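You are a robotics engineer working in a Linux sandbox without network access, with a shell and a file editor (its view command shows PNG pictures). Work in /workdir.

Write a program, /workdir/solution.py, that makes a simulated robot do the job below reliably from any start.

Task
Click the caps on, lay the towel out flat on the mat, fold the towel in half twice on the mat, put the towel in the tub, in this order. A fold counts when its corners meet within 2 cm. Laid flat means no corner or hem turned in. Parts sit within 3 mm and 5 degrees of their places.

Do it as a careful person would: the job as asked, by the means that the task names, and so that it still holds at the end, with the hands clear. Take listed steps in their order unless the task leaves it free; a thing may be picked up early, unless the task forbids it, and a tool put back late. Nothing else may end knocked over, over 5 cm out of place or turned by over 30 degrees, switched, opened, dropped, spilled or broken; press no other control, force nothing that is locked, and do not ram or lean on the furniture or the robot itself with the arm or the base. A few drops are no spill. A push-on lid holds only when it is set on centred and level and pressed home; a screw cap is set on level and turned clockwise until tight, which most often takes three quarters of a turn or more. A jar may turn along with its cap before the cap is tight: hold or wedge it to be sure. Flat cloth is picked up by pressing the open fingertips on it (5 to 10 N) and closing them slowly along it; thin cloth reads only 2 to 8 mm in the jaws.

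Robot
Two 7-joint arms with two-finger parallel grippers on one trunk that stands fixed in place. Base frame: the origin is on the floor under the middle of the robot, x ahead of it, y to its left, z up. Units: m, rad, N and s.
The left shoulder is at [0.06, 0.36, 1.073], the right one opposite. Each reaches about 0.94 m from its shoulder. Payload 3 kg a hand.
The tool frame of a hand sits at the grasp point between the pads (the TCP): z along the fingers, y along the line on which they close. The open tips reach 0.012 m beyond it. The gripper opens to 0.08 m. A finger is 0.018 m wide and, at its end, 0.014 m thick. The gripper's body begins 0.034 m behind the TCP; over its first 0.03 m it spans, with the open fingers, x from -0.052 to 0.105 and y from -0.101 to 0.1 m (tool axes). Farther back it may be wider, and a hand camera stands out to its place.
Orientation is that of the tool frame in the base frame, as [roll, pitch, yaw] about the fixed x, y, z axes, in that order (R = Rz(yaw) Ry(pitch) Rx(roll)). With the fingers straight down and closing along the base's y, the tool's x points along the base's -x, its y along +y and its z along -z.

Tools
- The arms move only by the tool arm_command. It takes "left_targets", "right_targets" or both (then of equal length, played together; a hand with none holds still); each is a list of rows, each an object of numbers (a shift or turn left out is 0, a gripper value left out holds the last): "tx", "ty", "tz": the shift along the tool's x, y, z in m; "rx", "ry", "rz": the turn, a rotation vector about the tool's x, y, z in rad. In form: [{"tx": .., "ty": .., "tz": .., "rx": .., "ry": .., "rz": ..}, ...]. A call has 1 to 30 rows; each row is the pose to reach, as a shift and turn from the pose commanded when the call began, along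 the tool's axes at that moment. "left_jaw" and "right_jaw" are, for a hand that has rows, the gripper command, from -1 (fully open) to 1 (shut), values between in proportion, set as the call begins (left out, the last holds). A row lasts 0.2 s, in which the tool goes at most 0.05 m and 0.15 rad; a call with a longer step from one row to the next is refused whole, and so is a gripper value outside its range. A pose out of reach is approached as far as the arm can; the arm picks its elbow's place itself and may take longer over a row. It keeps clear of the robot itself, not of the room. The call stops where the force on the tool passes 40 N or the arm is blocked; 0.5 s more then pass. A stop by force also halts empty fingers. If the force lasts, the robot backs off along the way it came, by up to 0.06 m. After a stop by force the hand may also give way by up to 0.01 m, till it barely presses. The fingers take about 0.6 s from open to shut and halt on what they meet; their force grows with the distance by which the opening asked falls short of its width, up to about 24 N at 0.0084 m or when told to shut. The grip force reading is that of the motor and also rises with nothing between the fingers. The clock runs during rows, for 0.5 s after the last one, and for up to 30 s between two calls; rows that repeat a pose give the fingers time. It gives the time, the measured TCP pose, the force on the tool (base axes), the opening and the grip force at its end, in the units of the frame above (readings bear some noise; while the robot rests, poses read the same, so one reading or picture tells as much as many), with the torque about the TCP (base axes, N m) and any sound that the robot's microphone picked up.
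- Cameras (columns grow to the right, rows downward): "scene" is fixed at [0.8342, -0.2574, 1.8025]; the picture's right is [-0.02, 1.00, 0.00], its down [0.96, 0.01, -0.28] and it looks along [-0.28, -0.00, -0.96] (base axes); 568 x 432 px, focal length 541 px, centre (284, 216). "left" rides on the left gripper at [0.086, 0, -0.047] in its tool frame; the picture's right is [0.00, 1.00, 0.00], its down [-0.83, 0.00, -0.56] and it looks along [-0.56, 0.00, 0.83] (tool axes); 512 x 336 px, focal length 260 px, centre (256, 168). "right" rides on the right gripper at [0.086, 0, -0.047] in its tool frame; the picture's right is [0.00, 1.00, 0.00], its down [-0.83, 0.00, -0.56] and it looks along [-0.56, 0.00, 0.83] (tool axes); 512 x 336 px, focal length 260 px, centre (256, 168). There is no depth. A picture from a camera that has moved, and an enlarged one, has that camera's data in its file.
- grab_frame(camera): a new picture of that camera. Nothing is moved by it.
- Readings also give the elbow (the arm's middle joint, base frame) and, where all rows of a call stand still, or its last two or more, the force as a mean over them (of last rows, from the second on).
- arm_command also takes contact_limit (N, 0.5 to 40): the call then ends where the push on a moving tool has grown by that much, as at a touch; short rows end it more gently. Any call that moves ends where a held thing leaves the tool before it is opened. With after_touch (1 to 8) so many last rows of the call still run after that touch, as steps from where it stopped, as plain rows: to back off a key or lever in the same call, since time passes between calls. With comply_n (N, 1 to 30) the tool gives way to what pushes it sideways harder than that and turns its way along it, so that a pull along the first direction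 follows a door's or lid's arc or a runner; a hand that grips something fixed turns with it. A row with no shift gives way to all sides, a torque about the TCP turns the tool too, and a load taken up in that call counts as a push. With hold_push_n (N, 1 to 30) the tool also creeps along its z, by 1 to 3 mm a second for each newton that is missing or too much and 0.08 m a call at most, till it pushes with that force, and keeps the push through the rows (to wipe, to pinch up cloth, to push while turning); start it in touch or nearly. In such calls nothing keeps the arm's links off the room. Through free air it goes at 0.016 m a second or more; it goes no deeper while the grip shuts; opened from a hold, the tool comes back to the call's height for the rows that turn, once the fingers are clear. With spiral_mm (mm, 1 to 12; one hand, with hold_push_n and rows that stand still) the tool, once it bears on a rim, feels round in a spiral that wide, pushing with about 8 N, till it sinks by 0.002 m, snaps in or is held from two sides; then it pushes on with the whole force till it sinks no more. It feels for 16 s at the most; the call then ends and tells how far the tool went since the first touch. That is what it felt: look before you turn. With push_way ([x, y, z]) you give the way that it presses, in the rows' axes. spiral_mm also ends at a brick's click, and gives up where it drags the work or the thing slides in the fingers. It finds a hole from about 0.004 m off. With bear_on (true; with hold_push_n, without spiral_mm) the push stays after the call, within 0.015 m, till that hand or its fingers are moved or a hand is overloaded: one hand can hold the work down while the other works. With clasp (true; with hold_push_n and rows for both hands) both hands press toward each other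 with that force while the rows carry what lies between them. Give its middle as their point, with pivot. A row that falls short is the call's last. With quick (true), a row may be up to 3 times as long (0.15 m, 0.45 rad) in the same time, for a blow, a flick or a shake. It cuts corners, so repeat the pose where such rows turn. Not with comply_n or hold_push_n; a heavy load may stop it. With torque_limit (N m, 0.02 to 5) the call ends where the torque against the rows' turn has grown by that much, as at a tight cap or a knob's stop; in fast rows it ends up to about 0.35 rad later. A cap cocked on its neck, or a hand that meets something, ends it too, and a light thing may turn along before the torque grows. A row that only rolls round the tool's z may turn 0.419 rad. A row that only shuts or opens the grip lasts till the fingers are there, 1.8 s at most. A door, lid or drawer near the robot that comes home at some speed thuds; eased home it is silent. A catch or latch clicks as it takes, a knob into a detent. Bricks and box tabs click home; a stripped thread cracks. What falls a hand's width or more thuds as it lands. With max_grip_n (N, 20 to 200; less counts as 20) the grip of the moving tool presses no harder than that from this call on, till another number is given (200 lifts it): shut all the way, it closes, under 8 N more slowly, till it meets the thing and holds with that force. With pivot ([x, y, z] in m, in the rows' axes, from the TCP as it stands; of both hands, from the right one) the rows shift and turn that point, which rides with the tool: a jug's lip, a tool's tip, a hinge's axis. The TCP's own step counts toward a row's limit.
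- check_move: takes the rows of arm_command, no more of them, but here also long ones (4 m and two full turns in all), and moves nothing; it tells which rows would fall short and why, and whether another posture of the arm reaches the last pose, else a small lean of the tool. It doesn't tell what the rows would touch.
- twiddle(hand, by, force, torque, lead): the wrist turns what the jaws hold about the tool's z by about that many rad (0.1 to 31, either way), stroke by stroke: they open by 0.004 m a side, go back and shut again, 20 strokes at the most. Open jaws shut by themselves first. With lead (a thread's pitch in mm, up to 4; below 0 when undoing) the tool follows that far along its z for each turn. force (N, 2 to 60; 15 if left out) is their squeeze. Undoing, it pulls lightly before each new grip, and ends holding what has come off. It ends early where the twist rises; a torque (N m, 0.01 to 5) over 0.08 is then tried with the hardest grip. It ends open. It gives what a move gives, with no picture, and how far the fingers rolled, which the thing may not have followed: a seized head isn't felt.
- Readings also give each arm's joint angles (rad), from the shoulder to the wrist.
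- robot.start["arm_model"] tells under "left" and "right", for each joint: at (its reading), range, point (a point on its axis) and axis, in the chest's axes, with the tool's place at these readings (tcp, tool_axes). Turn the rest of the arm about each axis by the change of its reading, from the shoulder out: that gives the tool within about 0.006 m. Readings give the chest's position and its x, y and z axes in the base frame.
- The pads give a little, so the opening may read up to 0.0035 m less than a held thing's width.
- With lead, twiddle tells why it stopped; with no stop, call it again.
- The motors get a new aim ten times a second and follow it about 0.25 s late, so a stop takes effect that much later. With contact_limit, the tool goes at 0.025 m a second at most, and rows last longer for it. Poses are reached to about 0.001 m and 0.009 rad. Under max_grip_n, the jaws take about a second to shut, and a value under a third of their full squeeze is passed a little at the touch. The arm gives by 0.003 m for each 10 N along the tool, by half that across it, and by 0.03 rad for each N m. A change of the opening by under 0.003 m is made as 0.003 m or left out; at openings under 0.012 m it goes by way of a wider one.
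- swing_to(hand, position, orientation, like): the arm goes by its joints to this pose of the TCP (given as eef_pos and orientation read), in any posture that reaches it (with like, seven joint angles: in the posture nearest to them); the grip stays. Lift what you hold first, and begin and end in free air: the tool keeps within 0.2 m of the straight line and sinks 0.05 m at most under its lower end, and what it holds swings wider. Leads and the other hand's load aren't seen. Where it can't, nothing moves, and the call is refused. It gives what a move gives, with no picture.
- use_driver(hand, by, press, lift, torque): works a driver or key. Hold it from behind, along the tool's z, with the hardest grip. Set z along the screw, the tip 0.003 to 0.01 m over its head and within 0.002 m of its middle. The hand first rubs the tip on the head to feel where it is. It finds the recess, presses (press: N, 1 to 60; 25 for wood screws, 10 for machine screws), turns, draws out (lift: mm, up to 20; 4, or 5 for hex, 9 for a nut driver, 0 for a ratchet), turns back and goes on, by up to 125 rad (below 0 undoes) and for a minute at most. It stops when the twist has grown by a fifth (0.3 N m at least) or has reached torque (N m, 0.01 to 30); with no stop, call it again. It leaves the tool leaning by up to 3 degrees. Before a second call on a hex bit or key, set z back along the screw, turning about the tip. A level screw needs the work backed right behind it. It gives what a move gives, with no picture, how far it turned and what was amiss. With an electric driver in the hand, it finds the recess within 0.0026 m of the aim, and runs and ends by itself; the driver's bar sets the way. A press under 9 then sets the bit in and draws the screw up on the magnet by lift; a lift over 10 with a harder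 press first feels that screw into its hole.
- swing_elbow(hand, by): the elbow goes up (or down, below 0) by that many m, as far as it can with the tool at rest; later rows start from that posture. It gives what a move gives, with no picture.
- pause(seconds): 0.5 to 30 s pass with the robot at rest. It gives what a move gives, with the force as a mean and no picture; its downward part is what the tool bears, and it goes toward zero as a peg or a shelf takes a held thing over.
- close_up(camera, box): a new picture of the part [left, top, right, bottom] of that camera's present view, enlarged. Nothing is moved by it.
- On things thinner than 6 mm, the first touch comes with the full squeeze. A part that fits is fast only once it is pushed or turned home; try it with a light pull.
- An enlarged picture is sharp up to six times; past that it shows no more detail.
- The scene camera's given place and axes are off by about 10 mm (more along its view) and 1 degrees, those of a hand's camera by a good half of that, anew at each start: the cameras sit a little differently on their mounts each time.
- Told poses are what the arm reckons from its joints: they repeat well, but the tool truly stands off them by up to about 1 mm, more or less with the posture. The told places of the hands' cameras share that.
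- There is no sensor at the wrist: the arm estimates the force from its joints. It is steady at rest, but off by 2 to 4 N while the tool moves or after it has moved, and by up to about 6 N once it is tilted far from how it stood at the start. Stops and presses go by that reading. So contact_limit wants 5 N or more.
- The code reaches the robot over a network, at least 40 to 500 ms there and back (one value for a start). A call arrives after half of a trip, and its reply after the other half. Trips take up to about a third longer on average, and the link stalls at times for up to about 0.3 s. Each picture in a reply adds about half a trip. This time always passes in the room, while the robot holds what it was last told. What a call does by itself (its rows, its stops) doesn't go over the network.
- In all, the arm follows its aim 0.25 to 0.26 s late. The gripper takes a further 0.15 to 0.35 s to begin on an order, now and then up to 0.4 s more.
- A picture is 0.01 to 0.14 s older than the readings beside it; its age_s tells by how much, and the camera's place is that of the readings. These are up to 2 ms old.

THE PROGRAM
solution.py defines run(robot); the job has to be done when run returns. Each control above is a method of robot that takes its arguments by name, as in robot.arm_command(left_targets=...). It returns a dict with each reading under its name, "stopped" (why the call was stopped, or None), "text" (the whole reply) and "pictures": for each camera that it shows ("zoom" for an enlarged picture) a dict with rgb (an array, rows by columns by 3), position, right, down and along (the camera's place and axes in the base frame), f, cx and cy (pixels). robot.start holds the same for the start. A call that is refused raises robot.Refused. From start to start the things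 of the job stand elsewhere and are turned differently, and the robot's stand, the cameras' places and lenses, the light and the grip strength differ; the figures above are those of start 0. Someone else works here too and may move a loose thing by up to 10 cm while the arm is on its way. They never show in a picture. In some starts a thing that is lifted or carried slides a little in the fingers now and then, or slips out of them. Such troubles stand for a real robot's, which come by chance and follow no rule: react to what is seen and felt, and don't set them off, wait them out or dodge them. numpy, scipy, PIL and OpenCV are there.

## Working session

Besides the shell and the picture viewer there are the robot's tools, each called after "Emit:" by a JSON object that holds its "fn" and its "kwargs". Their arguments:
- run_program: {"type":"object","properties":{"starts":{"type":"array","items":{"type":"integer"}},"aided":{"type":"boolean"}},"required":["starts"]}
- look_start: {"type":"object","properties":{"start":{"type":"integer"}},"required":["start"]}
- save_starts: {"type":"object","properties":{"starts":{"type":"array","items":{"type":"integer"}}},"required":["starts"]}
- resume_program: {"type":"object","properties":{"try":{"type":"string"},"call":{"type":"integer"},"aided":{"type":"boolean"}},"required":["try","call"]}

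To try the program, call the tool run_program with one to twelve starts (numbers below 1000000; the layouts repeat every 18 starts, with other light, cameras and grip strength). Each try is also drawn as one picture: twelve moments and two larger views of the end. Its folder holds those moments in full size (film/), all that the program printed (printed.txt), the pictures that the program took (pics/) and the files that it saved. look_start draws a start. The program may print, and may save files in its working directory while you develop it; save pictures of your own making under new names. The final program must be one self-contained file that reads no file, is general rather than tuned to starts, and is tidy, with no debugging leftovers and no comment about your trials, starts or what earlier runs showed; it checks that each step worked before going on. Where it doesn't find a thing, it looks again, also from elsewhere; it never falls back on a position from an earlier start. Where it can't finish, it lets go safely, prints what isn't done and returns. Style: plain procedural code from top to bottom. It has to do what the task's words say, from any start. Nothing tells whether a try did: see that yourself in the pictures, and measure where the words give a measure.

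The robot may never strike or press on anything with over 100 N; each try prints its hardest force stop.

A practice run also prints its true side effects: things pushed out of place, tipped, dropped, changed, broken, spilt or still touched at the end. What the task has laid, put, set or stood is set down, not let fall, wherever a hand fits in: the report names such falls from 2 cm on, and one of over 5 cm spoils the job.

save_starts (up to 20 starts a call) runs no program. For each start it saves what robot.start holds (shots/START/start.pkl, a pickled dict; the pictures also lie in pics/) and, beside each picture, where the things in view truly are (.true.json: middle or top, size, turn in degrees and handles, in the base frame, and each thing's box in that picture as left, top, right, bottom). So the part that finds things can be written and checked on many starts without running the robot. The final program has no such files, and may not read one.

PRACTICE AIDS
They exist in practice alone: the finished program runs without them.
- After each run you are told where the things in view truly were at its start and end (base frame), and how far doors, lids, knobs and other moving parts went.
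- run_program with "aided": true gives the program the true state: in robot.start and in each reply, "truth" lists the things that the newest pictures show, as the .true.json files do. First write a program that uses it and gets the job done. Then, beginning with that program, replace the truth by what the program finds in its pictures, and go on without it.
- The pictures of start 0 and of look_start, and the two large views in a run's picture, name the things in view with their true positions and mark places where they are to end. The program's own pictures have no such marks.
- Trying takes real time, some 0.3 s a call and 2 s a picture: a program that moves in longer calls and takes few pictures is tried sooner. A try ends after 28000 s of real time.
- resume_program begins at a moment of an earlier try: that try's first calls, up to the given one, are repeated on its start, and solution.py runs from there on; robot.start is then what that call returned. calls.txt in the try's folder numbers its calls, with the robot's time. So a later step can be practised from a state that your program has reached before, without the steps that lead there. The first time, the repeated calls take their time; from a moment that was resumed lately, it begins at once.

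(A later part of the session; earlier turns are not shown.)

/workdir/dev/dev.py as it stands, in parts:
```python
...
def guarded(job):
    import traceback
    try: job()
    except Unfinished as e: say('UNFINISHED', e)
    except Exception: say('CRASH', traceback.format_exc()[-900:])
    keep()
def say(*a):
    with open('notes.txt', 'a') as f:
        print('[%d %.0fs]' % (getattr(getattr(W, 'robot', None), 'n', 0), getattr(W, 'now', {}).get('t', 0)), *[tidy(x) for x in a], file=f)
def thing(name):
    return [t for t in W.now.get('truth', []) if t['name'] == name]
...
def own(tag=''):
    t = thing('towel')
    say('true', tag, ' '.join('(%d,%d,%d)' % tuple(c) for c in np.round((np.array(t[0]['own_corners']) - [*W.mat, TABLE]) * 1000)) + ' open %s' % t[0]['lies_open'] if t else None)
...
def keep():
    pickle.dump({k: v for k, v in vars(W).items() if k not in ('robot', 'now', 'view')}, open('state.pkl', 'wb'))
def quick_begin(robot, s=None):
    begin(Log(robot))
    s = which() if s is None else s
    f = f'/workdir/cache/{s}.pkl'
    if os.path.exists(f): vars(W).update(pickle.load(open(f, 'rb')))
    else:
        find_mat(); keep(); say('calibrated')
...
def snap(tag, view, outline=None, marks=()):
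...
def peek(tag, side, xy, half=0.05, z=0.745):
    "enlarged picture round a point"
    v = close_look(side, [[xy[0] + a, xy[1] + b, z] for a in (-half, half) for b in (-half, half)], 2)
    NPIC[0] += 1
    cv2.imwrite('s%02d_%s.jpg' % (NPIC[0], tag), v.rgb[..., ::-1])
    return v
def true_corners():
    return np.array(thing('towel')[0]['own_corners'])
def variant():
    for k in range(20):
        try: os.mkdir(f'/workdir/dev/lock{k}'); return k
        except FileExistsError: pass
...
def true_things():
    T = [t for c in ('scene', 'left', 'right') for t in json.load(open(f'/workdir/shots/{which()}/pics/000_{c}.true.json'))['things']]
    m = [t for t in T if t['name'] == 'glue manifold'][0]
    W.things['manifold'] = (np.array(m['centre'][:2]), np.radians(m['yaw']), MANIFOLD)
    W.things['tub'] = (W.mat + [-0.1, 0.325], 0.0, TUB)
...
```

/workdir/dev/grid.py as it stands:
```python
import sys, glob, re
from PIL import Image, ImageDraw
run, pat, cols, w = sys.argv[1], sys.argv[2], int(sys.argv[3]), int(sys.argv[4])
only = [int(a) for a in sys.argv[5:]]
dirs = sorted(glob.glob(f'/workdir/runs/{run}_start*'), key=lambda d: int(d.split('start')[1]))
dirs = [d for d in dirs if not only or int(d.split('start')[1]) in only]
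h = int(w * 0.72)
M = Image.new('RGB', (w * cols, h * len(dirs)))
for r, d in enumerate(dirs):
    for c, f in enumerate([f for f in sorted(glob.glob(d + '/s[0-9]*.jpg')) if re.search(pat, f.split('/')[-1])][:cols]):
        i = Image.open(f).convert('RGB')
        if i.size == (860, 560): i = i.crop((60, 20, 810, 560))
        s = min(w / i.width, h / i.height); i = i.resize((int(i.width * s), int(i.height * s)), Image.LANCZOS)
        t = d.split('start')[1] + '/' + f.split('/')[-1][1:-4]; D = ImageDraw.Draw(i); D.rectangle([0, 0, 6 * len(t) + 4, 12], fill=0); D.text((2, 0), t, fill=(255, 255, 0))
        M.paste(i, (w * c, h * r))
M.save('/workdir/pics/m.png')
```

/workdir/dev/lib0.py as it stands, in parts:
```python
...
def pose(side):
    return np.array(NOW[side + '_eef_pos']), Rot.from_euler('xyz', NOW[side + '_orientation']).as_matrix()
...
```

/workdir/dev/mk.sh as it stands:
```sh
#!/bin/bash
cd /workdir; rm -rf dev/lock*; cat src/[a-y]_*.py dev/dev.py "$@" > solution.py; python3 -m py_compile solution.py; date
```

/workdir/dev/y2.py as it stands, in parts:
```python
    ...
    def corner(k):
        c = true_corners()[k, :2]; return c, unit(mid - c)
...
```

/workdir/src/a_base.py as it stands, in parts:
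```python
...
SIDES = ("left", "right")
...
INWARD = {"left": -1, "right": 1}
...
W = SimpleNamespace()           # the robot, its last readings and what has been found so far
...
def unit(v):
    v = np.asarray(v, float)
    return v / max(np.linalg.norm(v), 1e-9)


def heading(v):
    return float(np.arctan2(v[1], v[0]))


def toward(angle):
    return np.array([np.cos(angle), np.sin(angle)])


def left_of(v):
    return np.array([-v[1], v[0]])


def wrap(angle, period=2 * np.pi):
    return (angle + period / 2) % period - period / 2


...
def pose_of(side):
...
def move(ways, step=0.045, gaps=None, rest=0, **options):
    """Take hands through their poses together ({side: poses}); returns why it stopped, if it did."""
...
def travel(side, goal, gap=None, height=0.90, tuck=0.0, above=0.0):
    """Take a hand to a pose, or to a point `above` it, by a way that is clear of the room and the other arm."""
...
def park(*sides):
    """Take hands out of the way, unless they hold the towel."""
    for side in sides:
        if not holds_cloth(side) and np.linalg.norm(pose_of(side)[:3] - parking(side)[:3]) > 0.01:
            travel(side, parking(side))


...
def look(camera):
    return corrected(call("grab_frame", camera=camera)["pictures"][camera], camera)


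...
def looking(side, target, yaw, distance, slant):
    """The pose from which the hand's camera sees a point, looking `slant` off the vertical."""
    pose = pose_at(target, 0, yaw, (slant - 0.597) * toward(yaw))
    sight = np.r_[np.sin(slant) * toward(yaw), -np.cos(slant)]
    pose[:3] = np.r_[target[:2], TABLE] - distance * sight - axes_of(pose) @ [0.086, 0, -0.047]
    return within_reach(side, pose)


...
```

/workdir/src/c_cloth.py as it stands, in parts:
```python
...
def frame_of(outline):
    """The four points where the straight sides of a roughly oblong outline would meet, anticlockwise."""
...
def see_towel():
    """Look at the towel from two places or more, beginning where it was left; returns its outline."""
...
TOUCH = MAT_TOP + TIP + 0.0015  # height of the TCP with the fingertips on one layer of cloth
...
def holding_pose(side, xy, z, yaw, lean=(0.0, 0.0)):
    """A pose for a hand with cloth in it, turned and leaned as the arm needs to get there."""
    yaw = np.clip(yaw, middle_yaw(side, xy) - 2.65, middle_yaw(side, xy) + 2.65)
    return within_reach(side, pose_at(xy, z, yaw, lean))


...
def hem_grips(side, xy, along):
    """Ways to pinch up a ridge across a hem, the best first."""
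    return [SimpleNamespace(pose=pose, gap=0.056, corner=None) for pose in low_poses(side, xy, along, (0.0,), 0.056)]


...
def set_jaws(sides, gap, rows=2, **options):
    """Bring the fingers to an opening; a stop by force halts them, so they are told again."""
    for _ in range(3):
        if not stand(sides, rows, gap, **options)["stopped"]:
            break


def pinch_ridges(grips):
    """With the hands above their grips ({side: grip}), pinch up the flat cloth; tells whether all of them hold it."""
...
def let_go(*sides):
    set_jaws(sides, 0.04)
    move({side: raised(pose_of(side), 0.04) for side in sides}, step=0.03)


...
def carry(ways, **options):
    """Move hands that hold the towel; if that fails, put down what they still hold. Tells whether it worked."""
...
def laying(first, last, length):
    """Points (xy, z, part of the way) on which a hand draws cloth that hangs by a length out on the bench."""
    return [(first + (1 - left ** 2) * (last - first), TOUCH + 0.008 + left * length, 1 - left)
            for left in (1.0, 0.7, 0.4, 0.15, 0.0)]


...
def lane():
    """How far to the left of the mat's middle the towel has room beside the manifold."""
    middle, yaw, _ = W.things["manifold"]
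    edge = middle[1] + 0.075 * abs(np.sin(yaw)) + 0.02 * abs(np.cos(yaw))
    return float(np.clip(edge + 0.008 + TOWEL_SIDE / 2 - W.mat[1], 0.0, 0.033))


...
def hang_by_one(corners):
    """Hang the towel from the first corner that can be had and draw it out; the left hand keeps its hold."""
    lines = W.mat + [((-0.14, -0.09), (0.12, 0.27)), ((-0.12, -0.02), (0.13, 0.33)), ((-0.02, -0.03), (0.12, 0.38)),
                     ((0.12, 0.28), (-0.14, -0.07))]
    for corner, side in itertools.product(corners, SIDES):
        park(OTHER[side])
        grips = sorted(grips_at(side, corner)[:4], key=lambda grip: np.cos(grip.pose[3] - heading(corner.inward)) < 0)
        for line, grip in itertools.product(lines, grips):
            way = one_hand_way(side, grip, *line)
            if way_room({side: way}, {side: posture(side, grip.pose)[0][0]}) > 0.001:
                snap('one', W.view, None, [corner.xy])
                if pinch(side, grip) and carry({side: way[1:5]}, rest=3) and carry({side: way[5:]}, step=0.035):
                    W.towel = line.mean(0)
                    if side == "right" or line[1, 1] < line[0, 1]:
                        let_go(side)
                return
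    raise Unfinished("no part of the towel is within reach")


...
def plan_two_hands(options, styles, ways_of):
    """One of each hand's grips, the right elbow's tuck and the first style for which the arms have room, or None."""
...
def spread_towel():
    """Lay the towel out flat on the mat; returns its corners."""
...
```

```bash
cd /workdir; sed -i 's/grips_at(side, corner)\[:4\], key/grips_at(side, corner)[:6], key/' src/c_cloth.py
cat > src/d_fold.py <<'E'


# ---------------------------------------------------------------- folding

def named(frame):
    """The corners of an oblong as near right, far right, far left, near left."""
    frame = np.roll(frame, -np.argmin(frame.sum(1)), 0)
    return [SimpleNamespace(xy=xy, inward=unit(unit(before - xy) + unit(after - xy)))
            for before, xy, after in zip(np.roll(frame, 1, 0), frame, np.roll(frame, -1, 0))]


def first_fold_ways(grips, last):
    """From grips on both side hems up till the halves hang together (to the fourth pose), and down toward the robot."""
    left, right = (grips[side].pose[:2] for side in SIDES)
    middle, angle = (left + right) / 2, wrap(heading(left - right) - np.pi / 2)
    last = W.mat + last
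    first = last + [0.15, 0.0]
    steps = [(middle, TOUCH + 0.06, 0), (middle, TOUCH + 0.13, 0), (first, TOUCH + 0.165, 1)]
    steps += [(xy, z - 0.001, 1) for xy, z, _ in laying(first, last, 0.145)]
    return {side: [grip.pose] + [holding_pose(side, xy - INWARD[side] * apart_by / 2 * toward(np.pi / 2 + angle * (1 - part)),
                                              z + grip.pose[2] - TOUCH, grip.pose[3] - part * angle, grip.pose[4:])
                                 for xy, z, part in steps]
            for side, grip in grips.items() for apart_by in [np.linalg.norm(left - right)]}


def first_fold(frame):
    """Lift the towel by the middles of its side hems and lay it down doubled; tells whether the hands held it."""
    near_right, far_right, far_left, near_left = (corner.xy for corner in named(frame))
    ends = {"left": (near_left, far_left), "right": (near_right, far_right)}
    options = {side: hem_grips(side, (near + far) / 2 + W.bias * unit(far - near) + 0.02 * INWARD[side] * left_of(unit(far - near)), far - near)
               for side, (near, far) in ends.items()}
    plan = plan_two_hands(options, [(x, lane()) for x in (-0.05, -0.08, -0.11)], first_fold_ways)
    say('fold plan', [len(o) for o in options.values()], plan and ([g.pose[3:] for g in plan[0].values()], plan[1:]))
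    if plan is None:
        return False
    grips, tuck, last = plan
    park("right")
    for side, grip in grips.items():
        travel(side, grip.pose, grip.gap, 0.84, tuck * (side == "right"), 0.02)
    if not pinch_ridges(grips):
        let_go(*SIDES)
        return False
    look('scene'); own('pinched')
    ways = first_fold_ways(grips, last)
    W.towel = W.mat
    if not carry({side: way[1:4] for side, way in ways.items()}, step=0.025, rest=2):
        return False
    look('scene'); own('up')
    if not carry({side: way[4:] for side, way in ways.items()}, step=0.02):
        return False
    look('scene'); own('laid')
    set_jaws(SIDES, 0.03, max_grip_n=200)
    move({side: pose_of(side) + [[0, 0, 0.002, 0, 0, 0], [-0.045, 0, 0, 0, 0, 0], [-0.05, 0, 0.06, 0, 0, 0]] for side in SIDES}, step=0.015)
    return True
E
cat > dev/w2.py <<'E'
def job():
    frame = spread_towel(); keep()
    if first_fold(frame):
        outline = see_towel(); snap('fold1', W.view, outline); meet('fold1')
        frame = frame_of(outline); say('sides', np.linalg.norm(frame - np.roll(frame, 1, 0), axis=1))
def run(robot):
    v = variant()
    quick_begin(robot); true_things()
    W.towel = W.mat + [0.12, 0.33]; W.rounds = 7; W.hover = (0.001, 0.002)[v % 2]; W.aside = (0.07, 0.08)[v // 2 % 2]; W.bias = (0.009, 0.015, 0.0)[v % 3]
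    say('hover', W.hover, 'aside', W.aside, 'bias', W.bias)
    guarded(job)
E
cat > dev/zm.py <<'E'
def meet(tag):
    if not thing('towel'): return say(tag, 'unseen')
    C = true_corners(); own(tag)
    say('   dist', [int(1000 * np.linalg.norm(C[i] - C[j])) for i, j in itertools.combinations(range(4), 2)])
def side_view(tag, side, xy, yaw=0.0, d=0.25, half=0.12):
    travel(side, looking(side, xy, yaw, d, 0.7), 0.08); peek(tag, side, xy, half)
E
dev/mk.sh dev/zm.py dev/w2.py
```

```text
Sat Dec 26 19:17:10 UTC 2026
```

Emit:
{"fn": "run_program", "kwargs": {"starts": [0,1,2,4,6,8,9,10,11,13,15,17], "aided": true}}

```text
start 0: the program ran to its end; ended at 359 s after 210 calls; force stops 1, the hardest at 40 N; side effects: none; picture: runs/046_start0/film.png
truly, at the start (base frame, m): glue manifold middle [0.608, -0.524, 0.763], turned 174.0 degrees; yellow port cap middle [0.719, -0.497, 0.749], turned -79.0 degrees; yellow port cap middle [0.585, -0.6, 0.749], turned -129.0 degrees; yellow port cap middle [0.468, -0.465, 0.749], turned 120.0 degrees; yellow port cap middle [0.453, -0.558, 0.749], turned -37.0 degrees; towel middle [0.77, 0.027, 0.756], its own corners [[0.745, 0.028, 0.741], [0.714, -0.04, 0.756], [0.729, 0.003, 0.777], [0.832, 0.138, 0.741]], 28% lying open; mat top [0.64, -0.255, 0.741], turned -90.0 degrees; tub middle [0.54, 0.07, 0.765], turned -90.0 degrees; burnt screen middle [0.89, -0.095, 0.765], turned -90.0 degrees; new screen middle [0.875, -0.155, 0.765], turned -90.0 degrees; screen retainer middle [0.92, -0.035, 0.745], turned -90.0 degrees
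truly, at the end (base frame, m): glue manifold middle [0.608, -0.524, 0.763], turned 174.0 degrees; yellow port cap middle [0.719, -0.497, 0.749], turned -79.0 degrees; yellow port cap middle [0.585, -0.6, 0.749], turned -129.0 degrees; yellow port cap middle [0.468, -0.465, 0.749], turned 120.0 degrees; yellow port cap middle [0.453, -0.558, 0.749], turned -37.0 degrees; towel middle [0.638, -0.244, 0.743], its own corners [[0.491, -0.393, 0.744], [0.788, -0.388, 0.742], [0.781, -0.118, 0.742], [0.504, -0.11, 0.742]], 99% lying open; mat top [0.64, -0.255, 0.741], turned -90.0 degrees; tub top [0.54, 0.07, 0.744], turned -90.0 degrees; tub middle [0.54, 0.07, 0.765], turned -90.0 degrees; filter bell middle [0.885, -0.395, 0.777], turned -90.0 degrees; glue filter base middle [0.895, -0.27, 0.803], turned -90.0 degrees; scrap tray middle [0.82, -0.525, 0.755], turned -90.0 degrees; new screen middle [0.875, -0.155, 0.765], turned -90.0 degrees

start 1: the program ran to its end; ended at 403 s after 203 calls; force stops 0; side effects: none; picture: runs/046_start1/film.png
truly, at the start (base frame, m): glue manifold middle [0.603, -0.413, 0.763], turned -91.0 degrees; yellow port cap middle [0.523, -0.399, 0.749], turned -16.0 degrees; yellow port cap middle [0.415, -0.439, 0.749], turned 48.0 degrees; yellow port cap middle [0.362, -0.449, 0.749], turned -148.0 degrees; yellow port cap middle [0.371, -0.409, 0.749], turned 178.0 degrees; towel middle [0.683, 0.158, 0.756], its own corners [[0.659, 0.152, 0.741], [0.666, 0.093, 0.78], [0.669, 0.089, 0.774], [0.68, 0.276, 0.741]], 28% lying open; mat top [0.54, -0.155, 0.741], turned -90.0 degrees; tub top [0.44, 0.17, 0.744], turned -90.0 degrees; tub middle [0.44, 0.17, 0.765], turned -90.0 degrees; scrap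 tray middle [0.72, -0.425, 0.755], turned -90.0 degrees; filter bell middle [0.785, -0.295, 0.777], turned -90.0 degrees; black thumb nut middle [0.815, -0.36, 0.749], turned -90.0 degrees; rubber stamp middle [0.49, 0.455, 0.918], turned -90.0 degrees; burnt screen middle [0.79, 0.005, 0.765], turned -90.0 degrees; new screen middle [0.775, -0.055, 0.765], turned -90.0 degrees; test record slip middle [0.375, 0.44, 0.881], its own corners [[0.325, 0.474, 0.88], [0.325, 0.406, 0.881], [0.425, 0.406, 0.88], [0.425, 0.474, 0.88]], 100% lying open
truly, at the end (base frame, m): glue manifold middle [0.603, -0.413, 0.763], turned -91.0 degrees; yellow port cap middle [0.523, -0.399, 0.749], turned -16.0 degrees; yellow port cap middle [0.415, -0.439, 0.749], turned 48.0 degrees; yellow port cap middle [0.362, -0.449, 0.749], turned -148.0 degrees; yellow port cap middle [0.371, -0.409, 0.749], turned 178.0 degrees; towel middle [0.548, -0.138, 0.744], its own corners [[0.394, -0.277, 0.745], [0.671, -0.289, 0.742], [0.68, 0.005, 0.747], [0.415, 0.016, 0.742]], 93% lying open; mat top [0.54, -0.155, 0.741], turned -90.0 degrees; tub top [0.44, 0.17, 0.744], turned -90.0 degrees; test record slip middle [0.375, 0.44, 0.881], its own corners [[0.325, 0.474, 0.88], [0.325, 0.406, 0.881], [0.425, 0.406, 0.88], [0.425, 0.474, 0.88]], 100% lying open; rubber stamp middle [0.49, 0.455, 0.918], turned -90.0 degrees; tub middle [0.44, 0.17, 0.765], turned -90.0 degrees; new screen middle [0.775, -0.055, 0.765], turned -90.0 degrees; burnt screen middle [0.79, 0.005, 0.765], turned -90.0 degrees; glue filter base middle [0.795, -0.17, 0.803], turned -90.0 degrees

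start 2: the program ran to its end; ended at 314 s after 191 calls; force stops 0; side effects: none; picture: runs/046_start2/film.png
truly, at the start (base frame, m): glue manifold middle [0.472, -0.353, 0.764], turned -76.0 degrees; yellow port cap middle [0.345, -0.493, 0.749], turned -166.0 degrees; yellow port cap middle [0.463, -0.461, 0.749], turned 159.0 degrees; yellow port cap middle [0.516, -0.494, 0.749], turned -116.0 degrees; yellow port cap middle [0.598, -0.404, 0.749], turned 155.0 degrees; towel middle [0.661, 0.234, 0.758], its own corners [[0.644, 0.229, 0.741], [0.655, 0.162, 0.757], [0.633, 0.174, 0.763], [0.666, 0.358, 0.741]], 26% lying open; mat top [0.54, -0.155, 0.741], turned -90.0 degrees; tub top [0.44, 0.17, 0.744], turned -90.0 degrees; tub middle [0.44, 0.17, 0.765], turned -90.0 degrees; scrap tray middle [0.72, -0.425, 0.755], turned -90.0 degrees; filter bell middle [0.785, -0.295, 0.777], turned -90.0 degrees
truly, at the end (base frame, m): glue manifold middle [0.472, -0.353, 0.764], turned -76.0 degrees; yellow port cap middle [0.345, -0.493, 0.749], turned -166.0 degrees; yellow port cap middle [0.463, -0.461, 0.749], turned 159.0 degrees; yellow port cap middle [0.516, -0.494, 0.749], turned -116.0 degrees; yellow port cap middle [0.598, -0.404, 0.749], turned 155.0 degrees; towel middle [0.535, -0.118, 0.744], its own corners [[0.389, -0.268, 0.744], [0.672, -0.263, 0.742], [0.674, 0.028, 0.746], [0.394, 0.018, 0.742]], 93% lying open; mat top [0.54, -0.155, 0.741], turned -90.0 degrees; tub top [0.44, 0.172, 0.744], turned -90.0 degrees; test record slip middle [0.375, 0.44, 0.881], its own corners [[0.325, 0.474, 0.88], [0.325, 0.406, 0.881], [0.425, 0.406, 0.88], [0.425, 0.474, 0.88]], 100% lying open; tub middle [0.44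, 0.172, 0.765], turned -90.0 degrees; new screen middle [0.775, -0.055, 0.765], turned -90.0 degrees; burnt screen middle [0.79, 0.005, 0.765], turned -90.0 degrees; glue filter base middle [0.795, -0.17, 0.803], turned -90.0 degrees

start 4: the program ran to its end; ended at 406 s after 196 calls; force stops 0; side effects: none; picture: runs/046_start4/film.png
truly, at the start (base frame, m): glue manifold middle [0.511, -0.686, 0.763], turned -92.0 degrees; yellow port cap middle [0.326, -0.628, 0.749], turned 34.0 degrees; yellow port cap middle [0.4, -0.68, 0.749], turned -173.0 degrees; yellow port cap middle [0.38, -0.747, 0.749], turned 62.0 degrees; yellow port cap middle [0.321, -0.747, 0.749], turned 97.0 degrees; towel middle [0.605, -0.123, 0.755], its own corners [[0.588, -0.118, 0.741], [0.568, -0.193, 0.743], [0.555, -0.166, 0.759], [0.669, -0.017, 0.741]], 28% lying open; mat top [0.49, -0.405, 0.741], turned -90.0 degrees; tub top [0.39, -0.08, 0.744], turned -90.0 degrees; burnt screen middle [0.74, -0.245, 0.765], turned -90.0 degrees; tub middle [0.39, -0.08, 0.765], turned -90.0 degrees; screen retainer middle [0.77, -0.185, 0.745], turned -90.0 degrees; new screen middle [0.725, -0.305, 0.765], turned -90.0 degrees; filter bell middle [0.735, -0.545, 0.777], turned -90.0 degrees; glue filter base middle [0.745, -0.42, 0.803], turned -90.0 degrees; scrap tray middle [0.67, -0.675, 0.755], turned -90.0 degrees
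truly, at the end (base frame, m): glue manifold middle [0.511, -0.686, 0.763], turned -92.0 degrees; yellow port cap middle [0.326, -0.628, 0.749], turned 34.0 degrees; yellow port cap middle [0.4, -0.68, 0.749], turned -173.0 degrees; yellow port cap middle [0.38, -0.747, 0.749], turned 62.0 degrees; yellow port cap middle [0.321, -0.747, 0.749], turned 97.0 degrees; towel middle [0.499, -0.431, 0.743], its own corners [[0.633, -0.275, 0.749], [0.643, -0.555, 0.742], [0.362, -0.585, 0.744], [0.346, -0.295, 0.742]], 99% lying open; mat top [0.49, -0.405, 0.741], turned -90.0 degrees; tub top [0.39, -0.08, 0.744], turned -90.0 degrees; test record slip middle [0.325, 0.19, 0.881], its own corners [[0.275, 0.224, 0.88], [0.275, 0.156, 0.881], [0.375, 0.156, 0.88], [0.375, 0.224, 0.88]], 100% lying open; test record slip middle [0.329, 0.262, 0.881], its own corners [[0.279, 0.296, 0.88], [0.279, 0.228, 0.88], [0.379, 0.228, 0.88], [0.379, 0.296, 0.88]], 100% lying open; filter bell middle [0.735, -0.545, 0.777], turned -90.0 degrees; scrap tray middle [0.67, -0.675, 0.755], turned -90.0 degrees; glue filter base middle [0.745, -0.42, 0.803], turned -90.0 degrees; tub middle [0.39, -0.08, 0.765], turned -90.0 degrees; black thumb nut middle [0.765, -0.61, 0.749], turned -90.0 degrees; new screen middle [0.725, -0.305, 0.765], turned -90.0 degrees

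start 6: the program ran to its end; ended at 267 s after 138 calls; force stops 1, the hardest at 40 N; side effects: none; picture: runs/046_start6/film.png
truly, at the start (base frame, m): glue manifold middle [0.509, -0.645, 0.763], turned -156.0 degrees; yellow port cap middle [0.399, -0.646, 0.749], turned 127.0 degrees; yellow port cap middle [0.591, -0.726, 0.749], turned -78.0 degrees; yellow port cap middle [0.301, -0.748, 0.749], turned 177.0 degrees; yellow port cap middle [0.512, -0.74, 0.749], turned -138.0 degrees; towel middle [0.624, -0.042, 0.755], its own corners [[0.601, -0.036, 0.741], [0.562, -0.103, 0.748], [0.595, -0.05, 0.765], [0.691, 0.048, 0.741]], 28% lying open; mat top [0.49, -0.405, 0.741], turned -90.0 degrees; tub top [0.39, -0.08, 0.744], turned -90.0 degrees; tub middle [0.39, -0.08, 0.765], turned -90.0 degrees; burnt screen middle [0.74, -0.245, 0.765], turned -90.0 degrees; screen retainer middle [0.77, -0.185, 0.745], turned -90.0 degrees; new screen middle [0.725, -0.305, 0.765], turned -90.0 degrees; test record slip middle [0.329, 0.262, 0.881], its own corners [[0.279, 0.296, 0.88], [0.279, 0.228, 0.88], [0.379, 0.228, 0.88], [0.379, 0.296, 0.88]], 100% lying open
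truly, at the end (base frame, m): glue manifold middle [0.509, -0.645, 0.763], turned -156.0 degrees; yellow port cap middle [0.399, -0.646, 0.749], turned 127.0 degrees; yellow port cap middle [0.591, -0.726, 0.749], turned -78.0 degrees; yellow port cap middle [0.301, -0.748, 0.749], turned 177.0 degrees; yellow port cap middle [0.512, -0.74, 0.749], turned -138.0 degrees; towel middle [0.49, -0.406, 0.744], its own corners [[0.559, -0.561, 0.745], [0.538, -0.556, 0.746], [0.546, -0.262, 0.747], [0.574, -0.265, 0.756]], 54% lying open; mat top [0.49, -0.405, 0.741], turned -90.0 degrees; tub top [0.39, -0.08, 0.744], turned -90.0 degrees; rubber stamp middle [0.44, 0.205, 0.918], turned -90.0 degrees; test record slip middle [0.325, 0.19, 0.881], its own corners [[0.275, 0.224, 0.88], [0.275, 0.156, 0.881], [0.375, 0.156, 0.88], [0.375, 0.224, 0.88]], 100% lying open; test record slip middle [0.329, 0.262, 0.881], its own corners [[0.279, 0.296, 0.88], [0.279, 0.228, 0.88], [0.379, 0.228, 0.88], [0.379, 0.296, 0.88]], 100% lying open; filter bell middle [0.735, -0.545, 0.777], turned -90.0 degrees; glue filter base middle [0.745, -0.42, 0.803], turned -90.0 degrees; tub middle [0.39, -0.08, 0.765], turned -90.0 degrees; scrap tray middle [0.67, -0.675, 0.755], turned -90.0 degrees; new screen middle [0.725, -0.305, 0.765], turned -90.0 degrees

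start 8: the program ran to its end; ended at 358 s after 182 calls; force stops 0; side effects: none; picture: runs/046_start8/film.png
truly, at the start (base frame, m): glue manifold middle [0.451, -0.539, 0.763], turned -9.0 degrees; yellow port cap middle [0.357, -0.612, 0.749], turned 35.0 degrees; yellow port cap middle [0.571, -0.567, 0.749], turned 46.0 degrees; yellow port cap middle [0.414, -0.646, 0.749], turned 119.0 degrees; yellow port cap middle [0.546, -0.642, 0.749], turned 9.0 degrees; towel middle [0.588, -0.02, 0.755], its own corners [[0.57, -0.016, 0.741], [0.535, -0.076, 0.755], [0.553, -0.078, 0.753], [0.633, 0.084, 0.741]], 28% lying open; mat top [0.49, -0.305, 0.741], turned -90.0 degrees; tub top [0.39, 0.02, 0.744], turned -90.0 degrees; tub middle [0.39, 0.02, 0.765], turned -90.0 degrees; rubber stamp middle [0.44, 0.305, 0.918], turned -90.0 degrees; scrap tray middle [0.67, -0.575, 0.755], turned -90.0 degrees; burnt screen middle [0.74, -0.145, 0.765], turned -90.0 degrees; filter bell middle [0.735, -0.445, 0.777], turned -90.0 degrees; new screen middle [0.725, -0.205, 0.765], turned -90.0 degrees; test record slip middle [0.325, 0.29, 0.881], its own corners [[0.275, 0.324, 0.88], [0.275, 0.256, 0.881], [0.375, 0.256, 0.88], [0.375, 0.324, 0.88]], 100% lying open; screen retainer middle [0.77, -0.085, 0.745], turned -90.0 degrees
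truly, at the end (base frame, m): glue manifold middle [0.451, -0.539, 0.763], turned -9.0 degrees; yellow port cap middle [0.357, -0.612, 0.749], turned 35.0 degrees; yellow port cap middle [0.571, -0.567, 0.749], turned 46.0 degrees; yellow port cap middle [0.414, -0.646, 0.749], turned 119.0 degrees; yellow port cap middle [0.546, -0.642, 0.749], turned 9.0 degrees; towel middle [0.485, -0.308, 0.744], its own corners [[0.345, -0.456, 0.755], [0.619, -0.454, 0.742], [0.626, -0.165, 0.746], [0.338, -0.162, 0.742]], 94% lying open; mat top [0.49, -0.305, 0.741], turned -90.0 degrees; tub top [0.39, 0.02, 0.744], turned -90.0 degrees; rubber stamp middle [0.44, 0.305, 0.918], turned -90.0 degrees; test record slip middle [0.325, 0.29, 0.881], its own corners [[0.275, 0.324, 0.88], [0.275, 0.256, 0.881], [0.375, 0.256, 0.88], [0.375, 0.324, 0.88]], 100% lying open; test record slip middle [0.329, 0.362, 0.881], its own corners [[0.279, 0.396, 0.88], [0.279, 0.328, 0.88], [0.379, 0.328, 0.88], [0.379, 0.396, 0.88]], 100% lying open; ink pad middle [0.435, 0.405, 0.886], turned -88.0 degrees; stem guide block middle [0.54, 0.385, 0.895], turned -96.0 degrees; test record slip middle [0.325, 0.434, 0.881], its own corners [[0.275, 0.468, 0.88], [0.275, 0.4, 0.88], [0.375, 0.4, 0.88], [0.375, 0.468, 0.88]], 100% lying open; tub middle [0.39, 0.02, 0.765], turned -90.0 degrees; new screen middle [0.725, -0.205, 0.765], turned -90.0 degrees

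start 9: the program ran to its end; ended at 180 s after 96 calls; force stops 0; side effects: shop towel is still touched; picture: runs/046_start9/film.png
truly, at the start (base frame, m): glue manifold middle [0.58, -0.519, 0.763], turned -151.0 degrees; yellow port cap middle [0.47, -0.557, 0.749], turned -110.0 degrees; yellow port cap middle [0.372, -0.393, 0.749], turned 66.0 degrees; yellow port cap middle [0.572, -0.432, 0.749], turned -64.0 degrees; yellow port cap middle [0.418, -0.428, 0.749], turned 24.0 degrees; towel middle [0.69, 0.085, 0.755], its own corners [[0.668, 0.085, 0.741], [0.657, 0.012, 0.749], [0.654, 0.031, 0.752], [0.738, 0.179, 0.741]], 27% lying open; mat top [0.59, -0.205, 0.741], turned -90.0 degrees; tub top [0.49, 0.12, 0.744], turned -90.0 degrees; tub middle [0.49, 0.12, 0.765], turned -90.0 degrees; test record slip middle [0.425, 0.39, 0.881], its own corners [[0.375, 0.424, 0.88], [0.375, 0.356, 0.881], [0.475, 0.356, 0.88], [0.475, 0.424, 0.88]], 100% lying open; rubber stamp middle [0.54, 0.405, 0.918], turned -90.0 degrees; test record slip middle [0.429, 0.462, 0.881], its own corners [[0.379, 0.496, 0.88], [0.379, 0.428, 0.88], [0.479, 0.428, 0.88], [0.479, 0.496, 0.88]], 100% lying open
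truly, at the end (base frame, m): glue manifold middle [0.58, -0.519, 0.763], turned -151.0 degrees; yellow port cap middle [0.47, -0.557, 0.749], turned -110.0 degrees; yellow port cap middle [0.372, -0.393, 0.749], turned 66.0 degrees; yellow port cap middle [0.572, -0.432, 0.749], turned -64.0 degrees; yellow port cap middle [0.418, -0.428, 0.749], turned 24.0 degrees; towel middle [0.639, 0.033, 0.762], its own corners [[0.729, 0.073, 0.741], [0.728, 0.111, 0.745], [0.575, -0.071, 0.742], [0.571, -0.08, 0.743]], 34% lying open; mat top [0.59, -0.205, 0.741], turned -90.0 degrees; tub top [0.49, 0.122, 0.744], turned -89.0 degrees; screen retainer middle [0.87, 0.015, 0.745], turned -90.0 degrees; burnt screen middle [0.84, -0.045, 0.765], turned -90.0 degrees; tub middle [0.49, 0.122, 0.765], turned -89.0 degrees; new screen middle [0.825, -0.105, 0.765], turned -90.0 degrees; rubber stamp middle [0.54, 0.405, 0.918], turned -90.0 degrees; glue filter base middle [0.845, -0.22, 0.803], turned -90.0 degrees; filter bell middle [0.835, -0.345, 0.777], turned -90.0 degrees

start 10: the program ran to its end; ended at 387 s after 194 calls; force stops 1, the hardest at 40 N; side effects: none; picture: runs/046_start10/film.png
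truly, at the start (base frame, m): glue manifold middle [0.615, -0.501, 0.764], turned -143.0 degrees; yellow port cap middle [0.693, -0.644, 0.749], turned -116.0 degrees; yellow port cap middle [0.513, -0.521, 0.749], turned -1.0 degrees; yellow port cap middle [0.472, -0.533, 0.749], turned -5.0 degrees; yellow port cap middle [0.595, -0.611, 0.749], turned 43.0 degrees; towel middle [0.743, -0.022, 0.755], its own corners [[0.722, -0.019, 0.741], [0.71, -0.094, 0.744], [0.711, -0.079, 0.749], [0.802, 0.087, 0.741]], 29% lying open; mat top [0.64, -0.305, 0.741], turned -90.0 degrees; tub top [0.54, 0.02, 0.744], turned -90.0 degrees; tub middle [0.54, 0.02, 0.765], turned -90.0 degrees; test record slip middle [0.475, 0.29, 0.881], its own corners [[0.425, 0.324, 0.88], [0.425, 0.256, 0.881], [0.525, 0.256, 0.88], [0.525, 0.324, 0.88]], 100% lying open
truly, at the end (base frame, m): glue manifold middle [0.615, -0.501, 0.764], turned -143.0 degrees; yellow port cap middle [0.693, -0.644, 0.749], turned -116.0 degrees; yellow port cap middle [0.513, -0.521, 0.749], turned -1.0 degrees; yellow port cap middle [0.472, -0.533, 0.749], turned -5.0 degrees; yellow port cap middle [0.595, -0.611, 0.749], turned 43.0 degrees; towel middle [0.628, -0.296, 0.744], its own corners [[0.489, -0.432, 0.774], [0.76, -0.446, 0.749], [0.775, -0.155, 0.742], [0.5, -0.152, 0.742]], 92% lying open; mat top [0.64, -0.305, 0.741], turned -90.0 degrees; tub top [0.54, 0.02, 0.744], turned -90.0 degrees; test record slip middle [0.475, 0.29, 0.881], its own corners [[0.425, 0.324, 0.88], [0.425, 0.256, 0.881], [0.525, 0.256, 0.88], [0.525, 0.324, 0.88]], 100% lying open; tub middle [0.54, 0.02, 0.765], turned -90.0 degrees; filter bell middle [0.885, -0.445, 0.777], turned -90.0 degrees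; glue filter base middle [0.895, -0.32, 0.803], turned -90.0 degrees; scrap tray middle [0.82, -0.575, 0.755], turned -90.0 degrees; new screen middle [0.875, -0.205, 0.765], turned -90.0 degrees

start 11: the program ran to its end; ended at 200 s after 127 calls; force stops 0; side effects: none; picture: runs/046_start11/film.png
truly, at the start (base frame, m): glue manifold middle [0.615, -0.455, 0.763], turned 180.0 degrees; yellow port cap middle [0.508, -0.468, 0.749], turned 63.0 degrees; yellow port cap middle [0.428, -0.509, 0.749], turned -159.0 degrees; yellow port cap middle [0.672, -0.406, 0.749], turned -114.0 degrees; yellow port cap middle [0.582, -0.528, 0.749], turned 164.0 degrees; towel middle [0.732, 0.121, 0.756], its own corners [[0.71, 0.115, 0.741], [0.7, 0.067, 0.757], [0.713, 0.048, 0.754], [0.735, 0.238, 0.741]], 28% lying open; mat top [0.59, -0.205, 0.741], turned -90.0 degrees; tub top [0.49, 0.12, 0.744], turned -90.0 degrees; tub middle [0.49, 0.12, 0.765], turned -90.0 degrees; test record slip middle [0.425, 0.39, 0.881], its own corners [[0.375, 0.424, 0.88], [0.375, 0.356, 0.881], [0.475, 0.356, 0.88], [0.475, 0.424, 0.88]], 100% lying open; scrap tray middle [0.77, -0.475, 0.755], turned -90.0 degrees; filter bell middle [0.835, -0.345, 0.777], turned -90.0 degrees
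truly, at the end (base frame, m): glue manifold middle [0.615, -0.455, 0.763], turned 180.0 degrees; yellow port cap middle [0.508, -0.468, 0.749], turned 63.0 degrees; yellow port cap middle [0.428, -0.509, 0.749], turned -159.0 degrees; yellow port cap middle [0.672, -0.406, 0.749], turned -114.0 degrees; yellow port cap middle [0.582, -0.528, 0.749], turned 164.0 degrees; towel middle [0.576, -0.205, 0.744], its own corners [[0.642, -0.353, 0.746], [0.645, -0.346, 0.742], [0.629, -0.053, 0.744], [0.643, -0.061, 0.744]], 51% lying open; mat top [0.59, -0.205, 0.741], turned -90.0 degrees; tub top [0.49, 0.12, 0.744], turned -90.0 degrees; test record slip middle [0.425, 0.39, 0.881], its own corners [[0.375, 0.424, 0.88], [0.375, 0.356, 0.881], [0.475, 0.356, 0.88], [0.475, 0.424, 0.88]], 100% lying open; tub middle [0.49, 0.12, 0.765], turned -90.0 degrees; filter bell middle [0.835, -0.345, 0.777], turned -90.0 degrees; scrap tray middle [0.77, -0.475, 0.755], turned -90.0 degrees; glue filter base middle [0.845, -0.22, 0.803], turned -90.0 degrees; new screen middle [0.825, -0.105, 0.765], turned -90.0 degrees

start 13: the program ran to its end; ended at 255 s after 152 calls; force stops 0; side effects: none; picture: runs/046_start13/film.png
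truly, at the start (base frame, m): glue manifold middle [0.59, -0.35, 0.764], turned -138.0 degrees; yellow port cap middle [0.32, -0.457, 0.749], turned -133.0 degrees; yellow port cap middle [0.409, -0.379, 0.749], turned -95.0 degrees; yellow port cap middle [0.572, -0.497, 0.749], turned -169.0 degrees; yellow port cap middle [0.487, -0.389, 0.749], turned -4.0 degrees; towel middle [0.668, 0.179, 0.756], its own corners [[0.645, 0.176, 0.741], [0.628, 0.117, 0.767], [0.646, 0.11, 0.758], [0.714, 0.3, 0.741]], 31% lying open; mat top [0.54, -0.155, 0.741], turned -90.0 degrees; tub top [0.44, 0.17, 0.744], turned -90.0 degrees; burnt screen middle [0.79, 0.005, 0.765], turned -90.0 degrees; new screen middle [0.775, -0.055, 0.765], turned -90.0 degrees; scrap tray middle [0.72, -0.425, 0.755], turned -90.0 degrees; tub middle [0.44, 0.17, 0.765], turned -90.0 degrees; screen retainer middle [0.82, 0.065, 0.745], turned -90.0 degrees; glue filter base middle [0.795, -0.17, 0.803], turned -90.0 degrees; filter bell middle [0.785, -0.295, 0.777], turned -90.0 degrees
truly, at the end (base frame, m): glue manifold middle [0.59, -0.35, 0.764], turned -138.0 degrees; yellow port cap middle [0.32, -0.457, 0.749], turned -133.0 degrees; yellow port cap middle [0.409, -0.379, 0.749], turned -95.0 degrees; yellow port cap middle [0.572, -0.497, 0.749], turned -169.0 degrees; yellow port cap middle [0.487, -0.389, 0.749], turned -4.0 degrees; towel middle [0.531, -0.125, 0.747], its own corners [[0.402, -0.279, 0.749], [0.676, -0.251, 0.763], [0.623, -0.015, 0.742], [0.4, 0.002, 0.745]], 83% lying open; mat top [0.54, -0.155, 0.741], turned -90.0 degrees; tub top [0.44, 0.17, 0.744], turned -90.0 degrees; test record slip middle [0.375, 0.44, 0.881], its own corners [[0.325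, 0.474, 0.88], [0.325, 0.406, 0.881], [0.425, 0.406, 0.88], [0.425, 0.474, 0.88]], 100% lying open; rubber stamp middle [0.49, 0.455, 0.918], turned -90.0 degrees; tub middle [0.44, 0.17, 0.765], turned -90.0 degrees; filter bell middle [0.785, -0.295, 0.777], turned -90.0 degrees; glue filter base middle [0.795, -0.17, 0.803], turned -90.0 degrees; new screen middle [0.775, -0.055, 0.765], turned -90.0 degrees; scrap tray middle [0.72, -0.425, 0.755], turned -90.0 degrees; press lever middle [0.788, 0.49, 1.164], turned to -0.0 degrees (shut 0.0, open 105.0)
truly, parts that move: press lever turns from 0 (shut) to 105 (open) degrees: -0 at the start, -0 to -0 on the way, -0 at the end

start 15: the program ran to its end; ended at 260 s after 133 calls; force stops 0; side effects: none; picture: runs/046_start15/film.png
truly, at the start (base frame, m): glue manifold middle [0.549, -0.657, 0.763], turned 98.0 degrees; yellow port cap middle [0.64, -0.639, 0.749], turned -30.0 degrees; yellow port cap middle [0.411, -0.626, 0.749], turned -138.0 degrees; yellow port cap middle [0.359, -0.708, 0.749], turned -63.0 degrees; yellow port cap middle [0.471, -0.627, 0.749], turned 5.0 degrees; towel middle [0.711, -0.031, 0.755], its own corners [[0.69, -0.037, 0.741], [0.692, -0.111, 0.743], [0.672, -0.082, 0.761], [0.751, 0.063, 0.741]], 28% lying open; mat top [0.54, -0.355, 0.741], turned -90.0 degrees; tub top [0.44, -0.03, 0.744], turned -90.0 degrees; rubber stamp middle [0.49, 0.255, 0.918], turned -90.0 degrees; tub middle [0.44, -0.03, 0.765], turned -90.0 degrees; test record slip middle [0.375, 0.24, 0.881], its own corners [[0.325, 0.274, 0.88], [0.325, 0.206, 0.881], [0.425, 0.206, 0.88], [0.425, 0.274, 0.88]], 100% lying open; stem guide block middle [0.59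, 0.335, 0.895], turned -96.0 degrees; scrap tray middle [0.72, -0.625, 0.755], turned -90.0 degrees; filter bell middle [0.785, -0.495, 0.777], turned -90.0 degrees; burnt screen middle [0.79, -0.195, 0.765], turned -90.0 degrees; screen retainer middle [0.82, -0.135, 0.745], turned -90.0 degrees
truly, at the end (base frame, m): glue manifold middle [0.549, -0.657, 0.763], turned 98.0 degrees; yellow port cap middle [0.64, -0.639, 0.749], turned -30.0 degrees; yellow port cap middle [0.411, -0.626, 0.749], turned -138.0 degrees; yellow port cap middle [0.359, -0.708, 0.749], turned -63.0 degrees; yellow port cap middle [0.471, -0.627, 0.749], turned 5.0 degrees; towel middle [0.523, -0.351, 0.744], its own corners [[0.654, -0.5, 0.742], [0.401, -0.489, 0.76], [0.465, -0.221, 0.762], [0.662, -0.221, 0.766]], 86% lying open; mat top [0.54, -0.355, 0.741], turned -90.0 degrees; tub top [0.44, -0.03, 0.744], turned -90.0 degrees; rubber stamp middle [0.49, 0.255, 0.918], turned -90.0 degrees; test record slip middle [0.375, 0.24, 0.881], its own corners [[0.325, 0.274, 0.88], [0.325, 0.206, 0.881], [0.425, 0.206, 0.88], [0.425, 0.274, 0.88]], 100% lying open; test record slip middle [0.379, 0.312, 0.881], its own corners [[0.329, 0.346, 0.88], [0.329, 0.278, 0.88], [0.429, 0.278, 0.88], [0.429, 0.346, 0.88]], 100% lying open; stem guide block middle [0.59, 0.335, 0.895], turned -96.0 degrees; tub middle [0.44, -0.03, 0.765], turned -90.0 degrees; filter bell middle [0.785, -0.495, 0.777], turned -90.0 degrees; glue filter base middle [0.795, -0.37, 0.803], turned -90.0 degrees; scrap tray middle [0.72, -0.625, 0.755], turned -90.0 degrees

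start 17: the program ran to its end; ended at 276 s after 121 calls; force stops 0; side effects: shop towel is still touched; picture: runs/046_start17/film.png
truly, at the start (base frame, m): glue manifold middle [0.686, -0.446, 0.763], turned -135.0 degrees; yellow port cap middle [0.533, -0.4, 0.749], turned 4.0 degrees; yellow port cap middle [0.457, -0.408, 0.749], turned 148.0 degrees; yellow port cap middle [0.572, -0.359, 0.749], turned -165.0 degrees; yellow port cap middle [0.524, -0.499, 0.749], turned 76.0 degrees; towel middle [0.749, 0.189, 0.756], its own corners [[0.728, 0.186, 0.741], [0.739, 0.105, 0.758], [0.706, 0.155, 0.765], [0.796, 0.308, 0.741]], 28% lying open; mat top [0.64, -0.155, 0.741], turned -90.0 degrees; tub middle [0.54, 0.17, 0.765], turned -90.0 degrees; burnt screen middle [0.89, 0.005, 0.765], turned -90.0 degrees; new screen middle [0.875, -0.055, 0.765], turned -90.0 degrees; screen retainer middle [0.92, 0.065, 0.745], turned -90.0 degrees; glue filter base middle [0.895, -0.17, 0.803], turned -90.0 degrees; filter bell middle [0.885, -0.295, 0.777], turned -90.0 degrees
truly, at the end (base frame, m): glue manifold middle [0.686, -0.446, 0.763], turned -135.0 degrees; yellow port cap middle [0.533, -0.4, 0.749], turned 4.0 degrees; yellow port cap middle [0.457, -0.408, 0.749], turned 148.0 degrees; yellow port cap middle [0.572, -0.359, 0.749], turned -165.0 degrees; yellow port cap middle [0.524, -0.499, 0.749], turned 76.0 degrees; towel middle [0.764, -0.105, 0.751], its own corners [[0.78, 0.105, 0.76], [0.698, -0.135, 0.744], [0.751, -0.29, 0.742], [0.668, -0.121, 0.758]], 34% lying open; mat top [0.64, -0.155, 0.741], turned -90.0 degrees; tub top [0.54, 0.17, 0.744], turned -90.0 degrees; burnt screen middle [0.89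, 0.005, 0.765], turned -90.0 degrees; screen retainer middle [0.92, 0.065, 0.745], turned -90.0 degrees; new screen middle [0.875, -0.055, 0.765], turned -90.0 degrees; tub middle [0.54, 0.17, 0.765], turned -90.0 degrees; glue filter base middle [0.895, -0.17, 0.803], turned -90.0 degrees; leaflet middle [1.079, -0.155, 0.873], turned -90.0 degrees; filter bell middle [0.885, -0.295, 0.777], turned -90.0 degrees
```

```bash
cd /workdir; python3 dev/grid.py 046 . 7 280 0 1 2 4 6 8; for s in 0 1 2 4 6 8 10 11; do echo "== $s $(head -1 runs/046_start$s/notes.txt | cut -c7-)"; grep "SEEN\|hang\|lay 0\|ODD\|dist" runs/046_start$s/notes.txt | sed 's/^\[\([0-9]*\) [0-9]*s\]/\1/; s/  */ /g; s/\b0\.\([0-9]\)/.\1/g; s/\] (.*/]/; s/true hang \([.0-9]*\) .*open/hang \1/; s/length.*//' | tail -n +5 | tr '\n' ';' | cut -c1-900; echo; done
```

```text
== 0  hover 0.002 aside 0.08 bias 0
37 SEEN .562 [.286 .086 .33 .281] [.029 .012 .032 .007];49 hang .245 .13;49 lay .001 <x=(.19,-.135) y=0 lean=0 back=1 ;62 SEEN .948 [.27 .289 .293 .284] [.007 .004 .006 .001];96 ODD row 1 (right hand): the force on the tool passed its limit at 40 ;101 hang .258 .11;101 lay .001 <x=(-.2,.125) y=0 lean=0 back=1 ;114 SEEN .938 [.29 .26 .291 .287] [.001 .001 .026 .005];134 hang .271 .1;134 lay .001 <x=(.19,-.135) y=0 lean=0 back=1 ;150 SEEN .916 [.277 .271 .29 .274] [.003 .006 .011 .001];170 hang .264 .14;170 lay .001 <x=(-.2,.125) y=0 lean=0 back=1 ;186 SEEN .980 [.295 .288 .282 .29 ] [.003 .006 .013 .012];

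== 1  hover 0.001 aside 0.08 bias 0.015
37 SEEN .594 [.313 .117 .31 .295] [.057 .011 .028 .007];49 hang .276 .1;49 lay .001 <x=(.19,-.135) y=0 lean=0 back=1 ;62 SEEN .951 [.28 .291 .291 .265] [.002 .005 .003 .008];82 hang .267 .11;82 lay .001 <x=(-.2,.125) y=0 lean=0 back=1 ;95 SEEN .945 [.298 .283 .282 .27 ] [.003 0. .015 .014];115 hang .271 .11;115 lay .001 <x=(-.2,.125) y=0 lean=0 back=1 ;131 SEEN .911 [.296 .288 .279 .258] [.004 .002 .011 .034];151 hang .275 .11;151 lay .001 <x=(-.2,.125) y=0 lean=0 back=1 ;167 SEEN .898 [.293 .287 .263 .263] [.006 .001 .009 .032];187 hang .276 .07;187 lay .001 <x=(-.2,.125) y=0 lean=0 back=1 ;

== 2  hover 0.001 aside 0.07 bias 0.009
37 SEEN .504 [.285 .23 .253 .245] [.023 .127 0. .008];47 SEEN .533 [.322 .208 .359 .209] [.083 .006 .006 .128];67 hang .267 .13;67 lay .001 <x=(.19,-.135) y=.033 lean=0 back=1 ;83 SEEN .961 [.258 .291 .3 .292] [.007 .004 .007 .002];103 hang .286 .11;103 lay .001 <x=(-.2,.125) y=.033 lean=.45 back=1 ;116 SEEN .971 [.293 .286 .297 .272] [.003 .002 .019 .001];142 hang .258 .13;142 lay .001 <x=(.19,-.135) y=.033 lean=0 back=1 ;155 SEEN .993 [.284 .287 .295 .294] [.006 .003 .001 .009];175 hang .291 .09;175 lay .001 <x=(-.2,.125) y=.033 lean=.45 back=1 ;

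== 4  hover 0.001 aside 0.07 bias 0.015
37 SEEN .600 [.296 .096 .334 .297] [.037 .013 .032 .006];49 hang .270 .1;49 lay .001 <x=(.19,-.135) y=0 lean=0 back=1 ;65 SEEN .925 [.269 .281 .29 .282] [.001 .013 .002 .003];85 hang .270 .1;85 lay .001 <x=(-.17,.13) y=0 lean=.45 back=1 ;101 SEEN .883 [.293 .264 .274 .267] [.02 .004 .005 .014];121 hang .241 .09;121 lay .001 <x=(.19,-.135) y=0 lean=0 back=-1 ;134 SEEN .819 [.294 .237 .291 .235] [.001 .011 0. .014];154 hang .270 .11;154 lay .001 <x=(-.2,.125) y=0 lean=0 back=1 ;170 SEEN .987 [.29 .297 .292 .281] [.006 .021 .001 .008];

== 6  hover 0.001 aside 0.08 bias 0.009
37 SEEN .590 [.29 .074 .34 .3 ] [.023 .006 .025 .009];49 hang .270 .11;49 lay .001 <x=(.19,-.135) y=0 lean=0 back=1 ;62 SEEN .944 [.277 .29 .289 .27 ] [.001 .005 .005 .001];82 hang .265 .09;82 lay .001 <x=(-.2,.125) y=0 lean=0 back=1 ;95 SEEN .987 [.293 .294 .285 .283] [.002 .006 .013 .002];113 SEEN 1.008 [.291 .295 .29 .287] [.001 .002 .003 .002];138 dist (21,299,296,294,293,29);

== 8  hover 0.002 aside 0.07 bias 0
37 SEEN .582 [.333 .134 .296 .297] [.053 .004 .024 .01 ];49 hang .278 .11;49 lay .001 <x=(.19,-.135) y=0 lean=0 back=1 ;65 SEEN .951 [.29 .286 .282 .275] [.004 .006 .001 .001];85 hang .270 .15;85 lay .001 <x=(-.2,.125) y=0 lean=0 back=1 ;98 SEEN .949 [.297 .278 .279 .281] [.002 .001 .01 .004];110 SEEN .926 [.285 .277 .278 .277] [.002 .001 0. 0. ];130 hang .255 .11;130 lay .001 <x=(.19,-.135) y=0 lean=0 back=1 ;146 SEEN .912 [.262 .273 .297 .277] [0. .006 .003 .001];166 hang .282 .1;166 lay .001 <x=(-.2,.125) y=0 lean=0 back=1 ;

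== 10  hover 0.002 aside 0.08 bias 0.009
43 SEEN .586 [.28 .116 .315 .296] [.043 .031 .031 .008];55 hang .276 .11;55 lay .001 <x=(.19,-.135) y=.01775 lean=0 back=1 ;68 SEEN .925 [.291 .279 .27 .281] [.005 .01 .006 0. ];88 hang .270 .1;88 lay .001 <x=(-.2,.125) y=.01775 lean=0 back=1 ;101 SEEN 1.005 [.295 .293 .289 .289] [.002 0. .01 .002];121 hang .283 .09;121 lay .001 <x=(.19,-.135) y=.01775 lean=0 back=1 ;134 SEEN .971 [.292 .277 .291 .289] [.003 .004 .009 .007];155 SEEN .982 [.293 .273 .291 .297] [.004 .003 .008 .002];175 hang .273 .1;175 lay .001 <x=(.19,-.135) y=.01775 lean=0 back=1 ;

== 11  hover 0.002 aside 0.07 bias 0.015
37 SEEN .613 [.301 .109 .332 .297] [.033 .034 .029 .008];49 hang .278 .1;49 lay .001 <x=(.19,-.135) y=0 lean=0 back=1 ;65 SEEN .959 [.288 .293 .288 .264] [.004 .001 .002 .005];81 ODD row 3 (right hand): the held thing left the tool; the commanded ;86 hang .291 .13;86 lay .001 <x=(-.2,.125) y=0 lean=0 back=1 ;102 SEEN .991 [.298 .292 .284 .285] [.004 .006 0. .004];127 dist (8,300,292,293,285,16);
```

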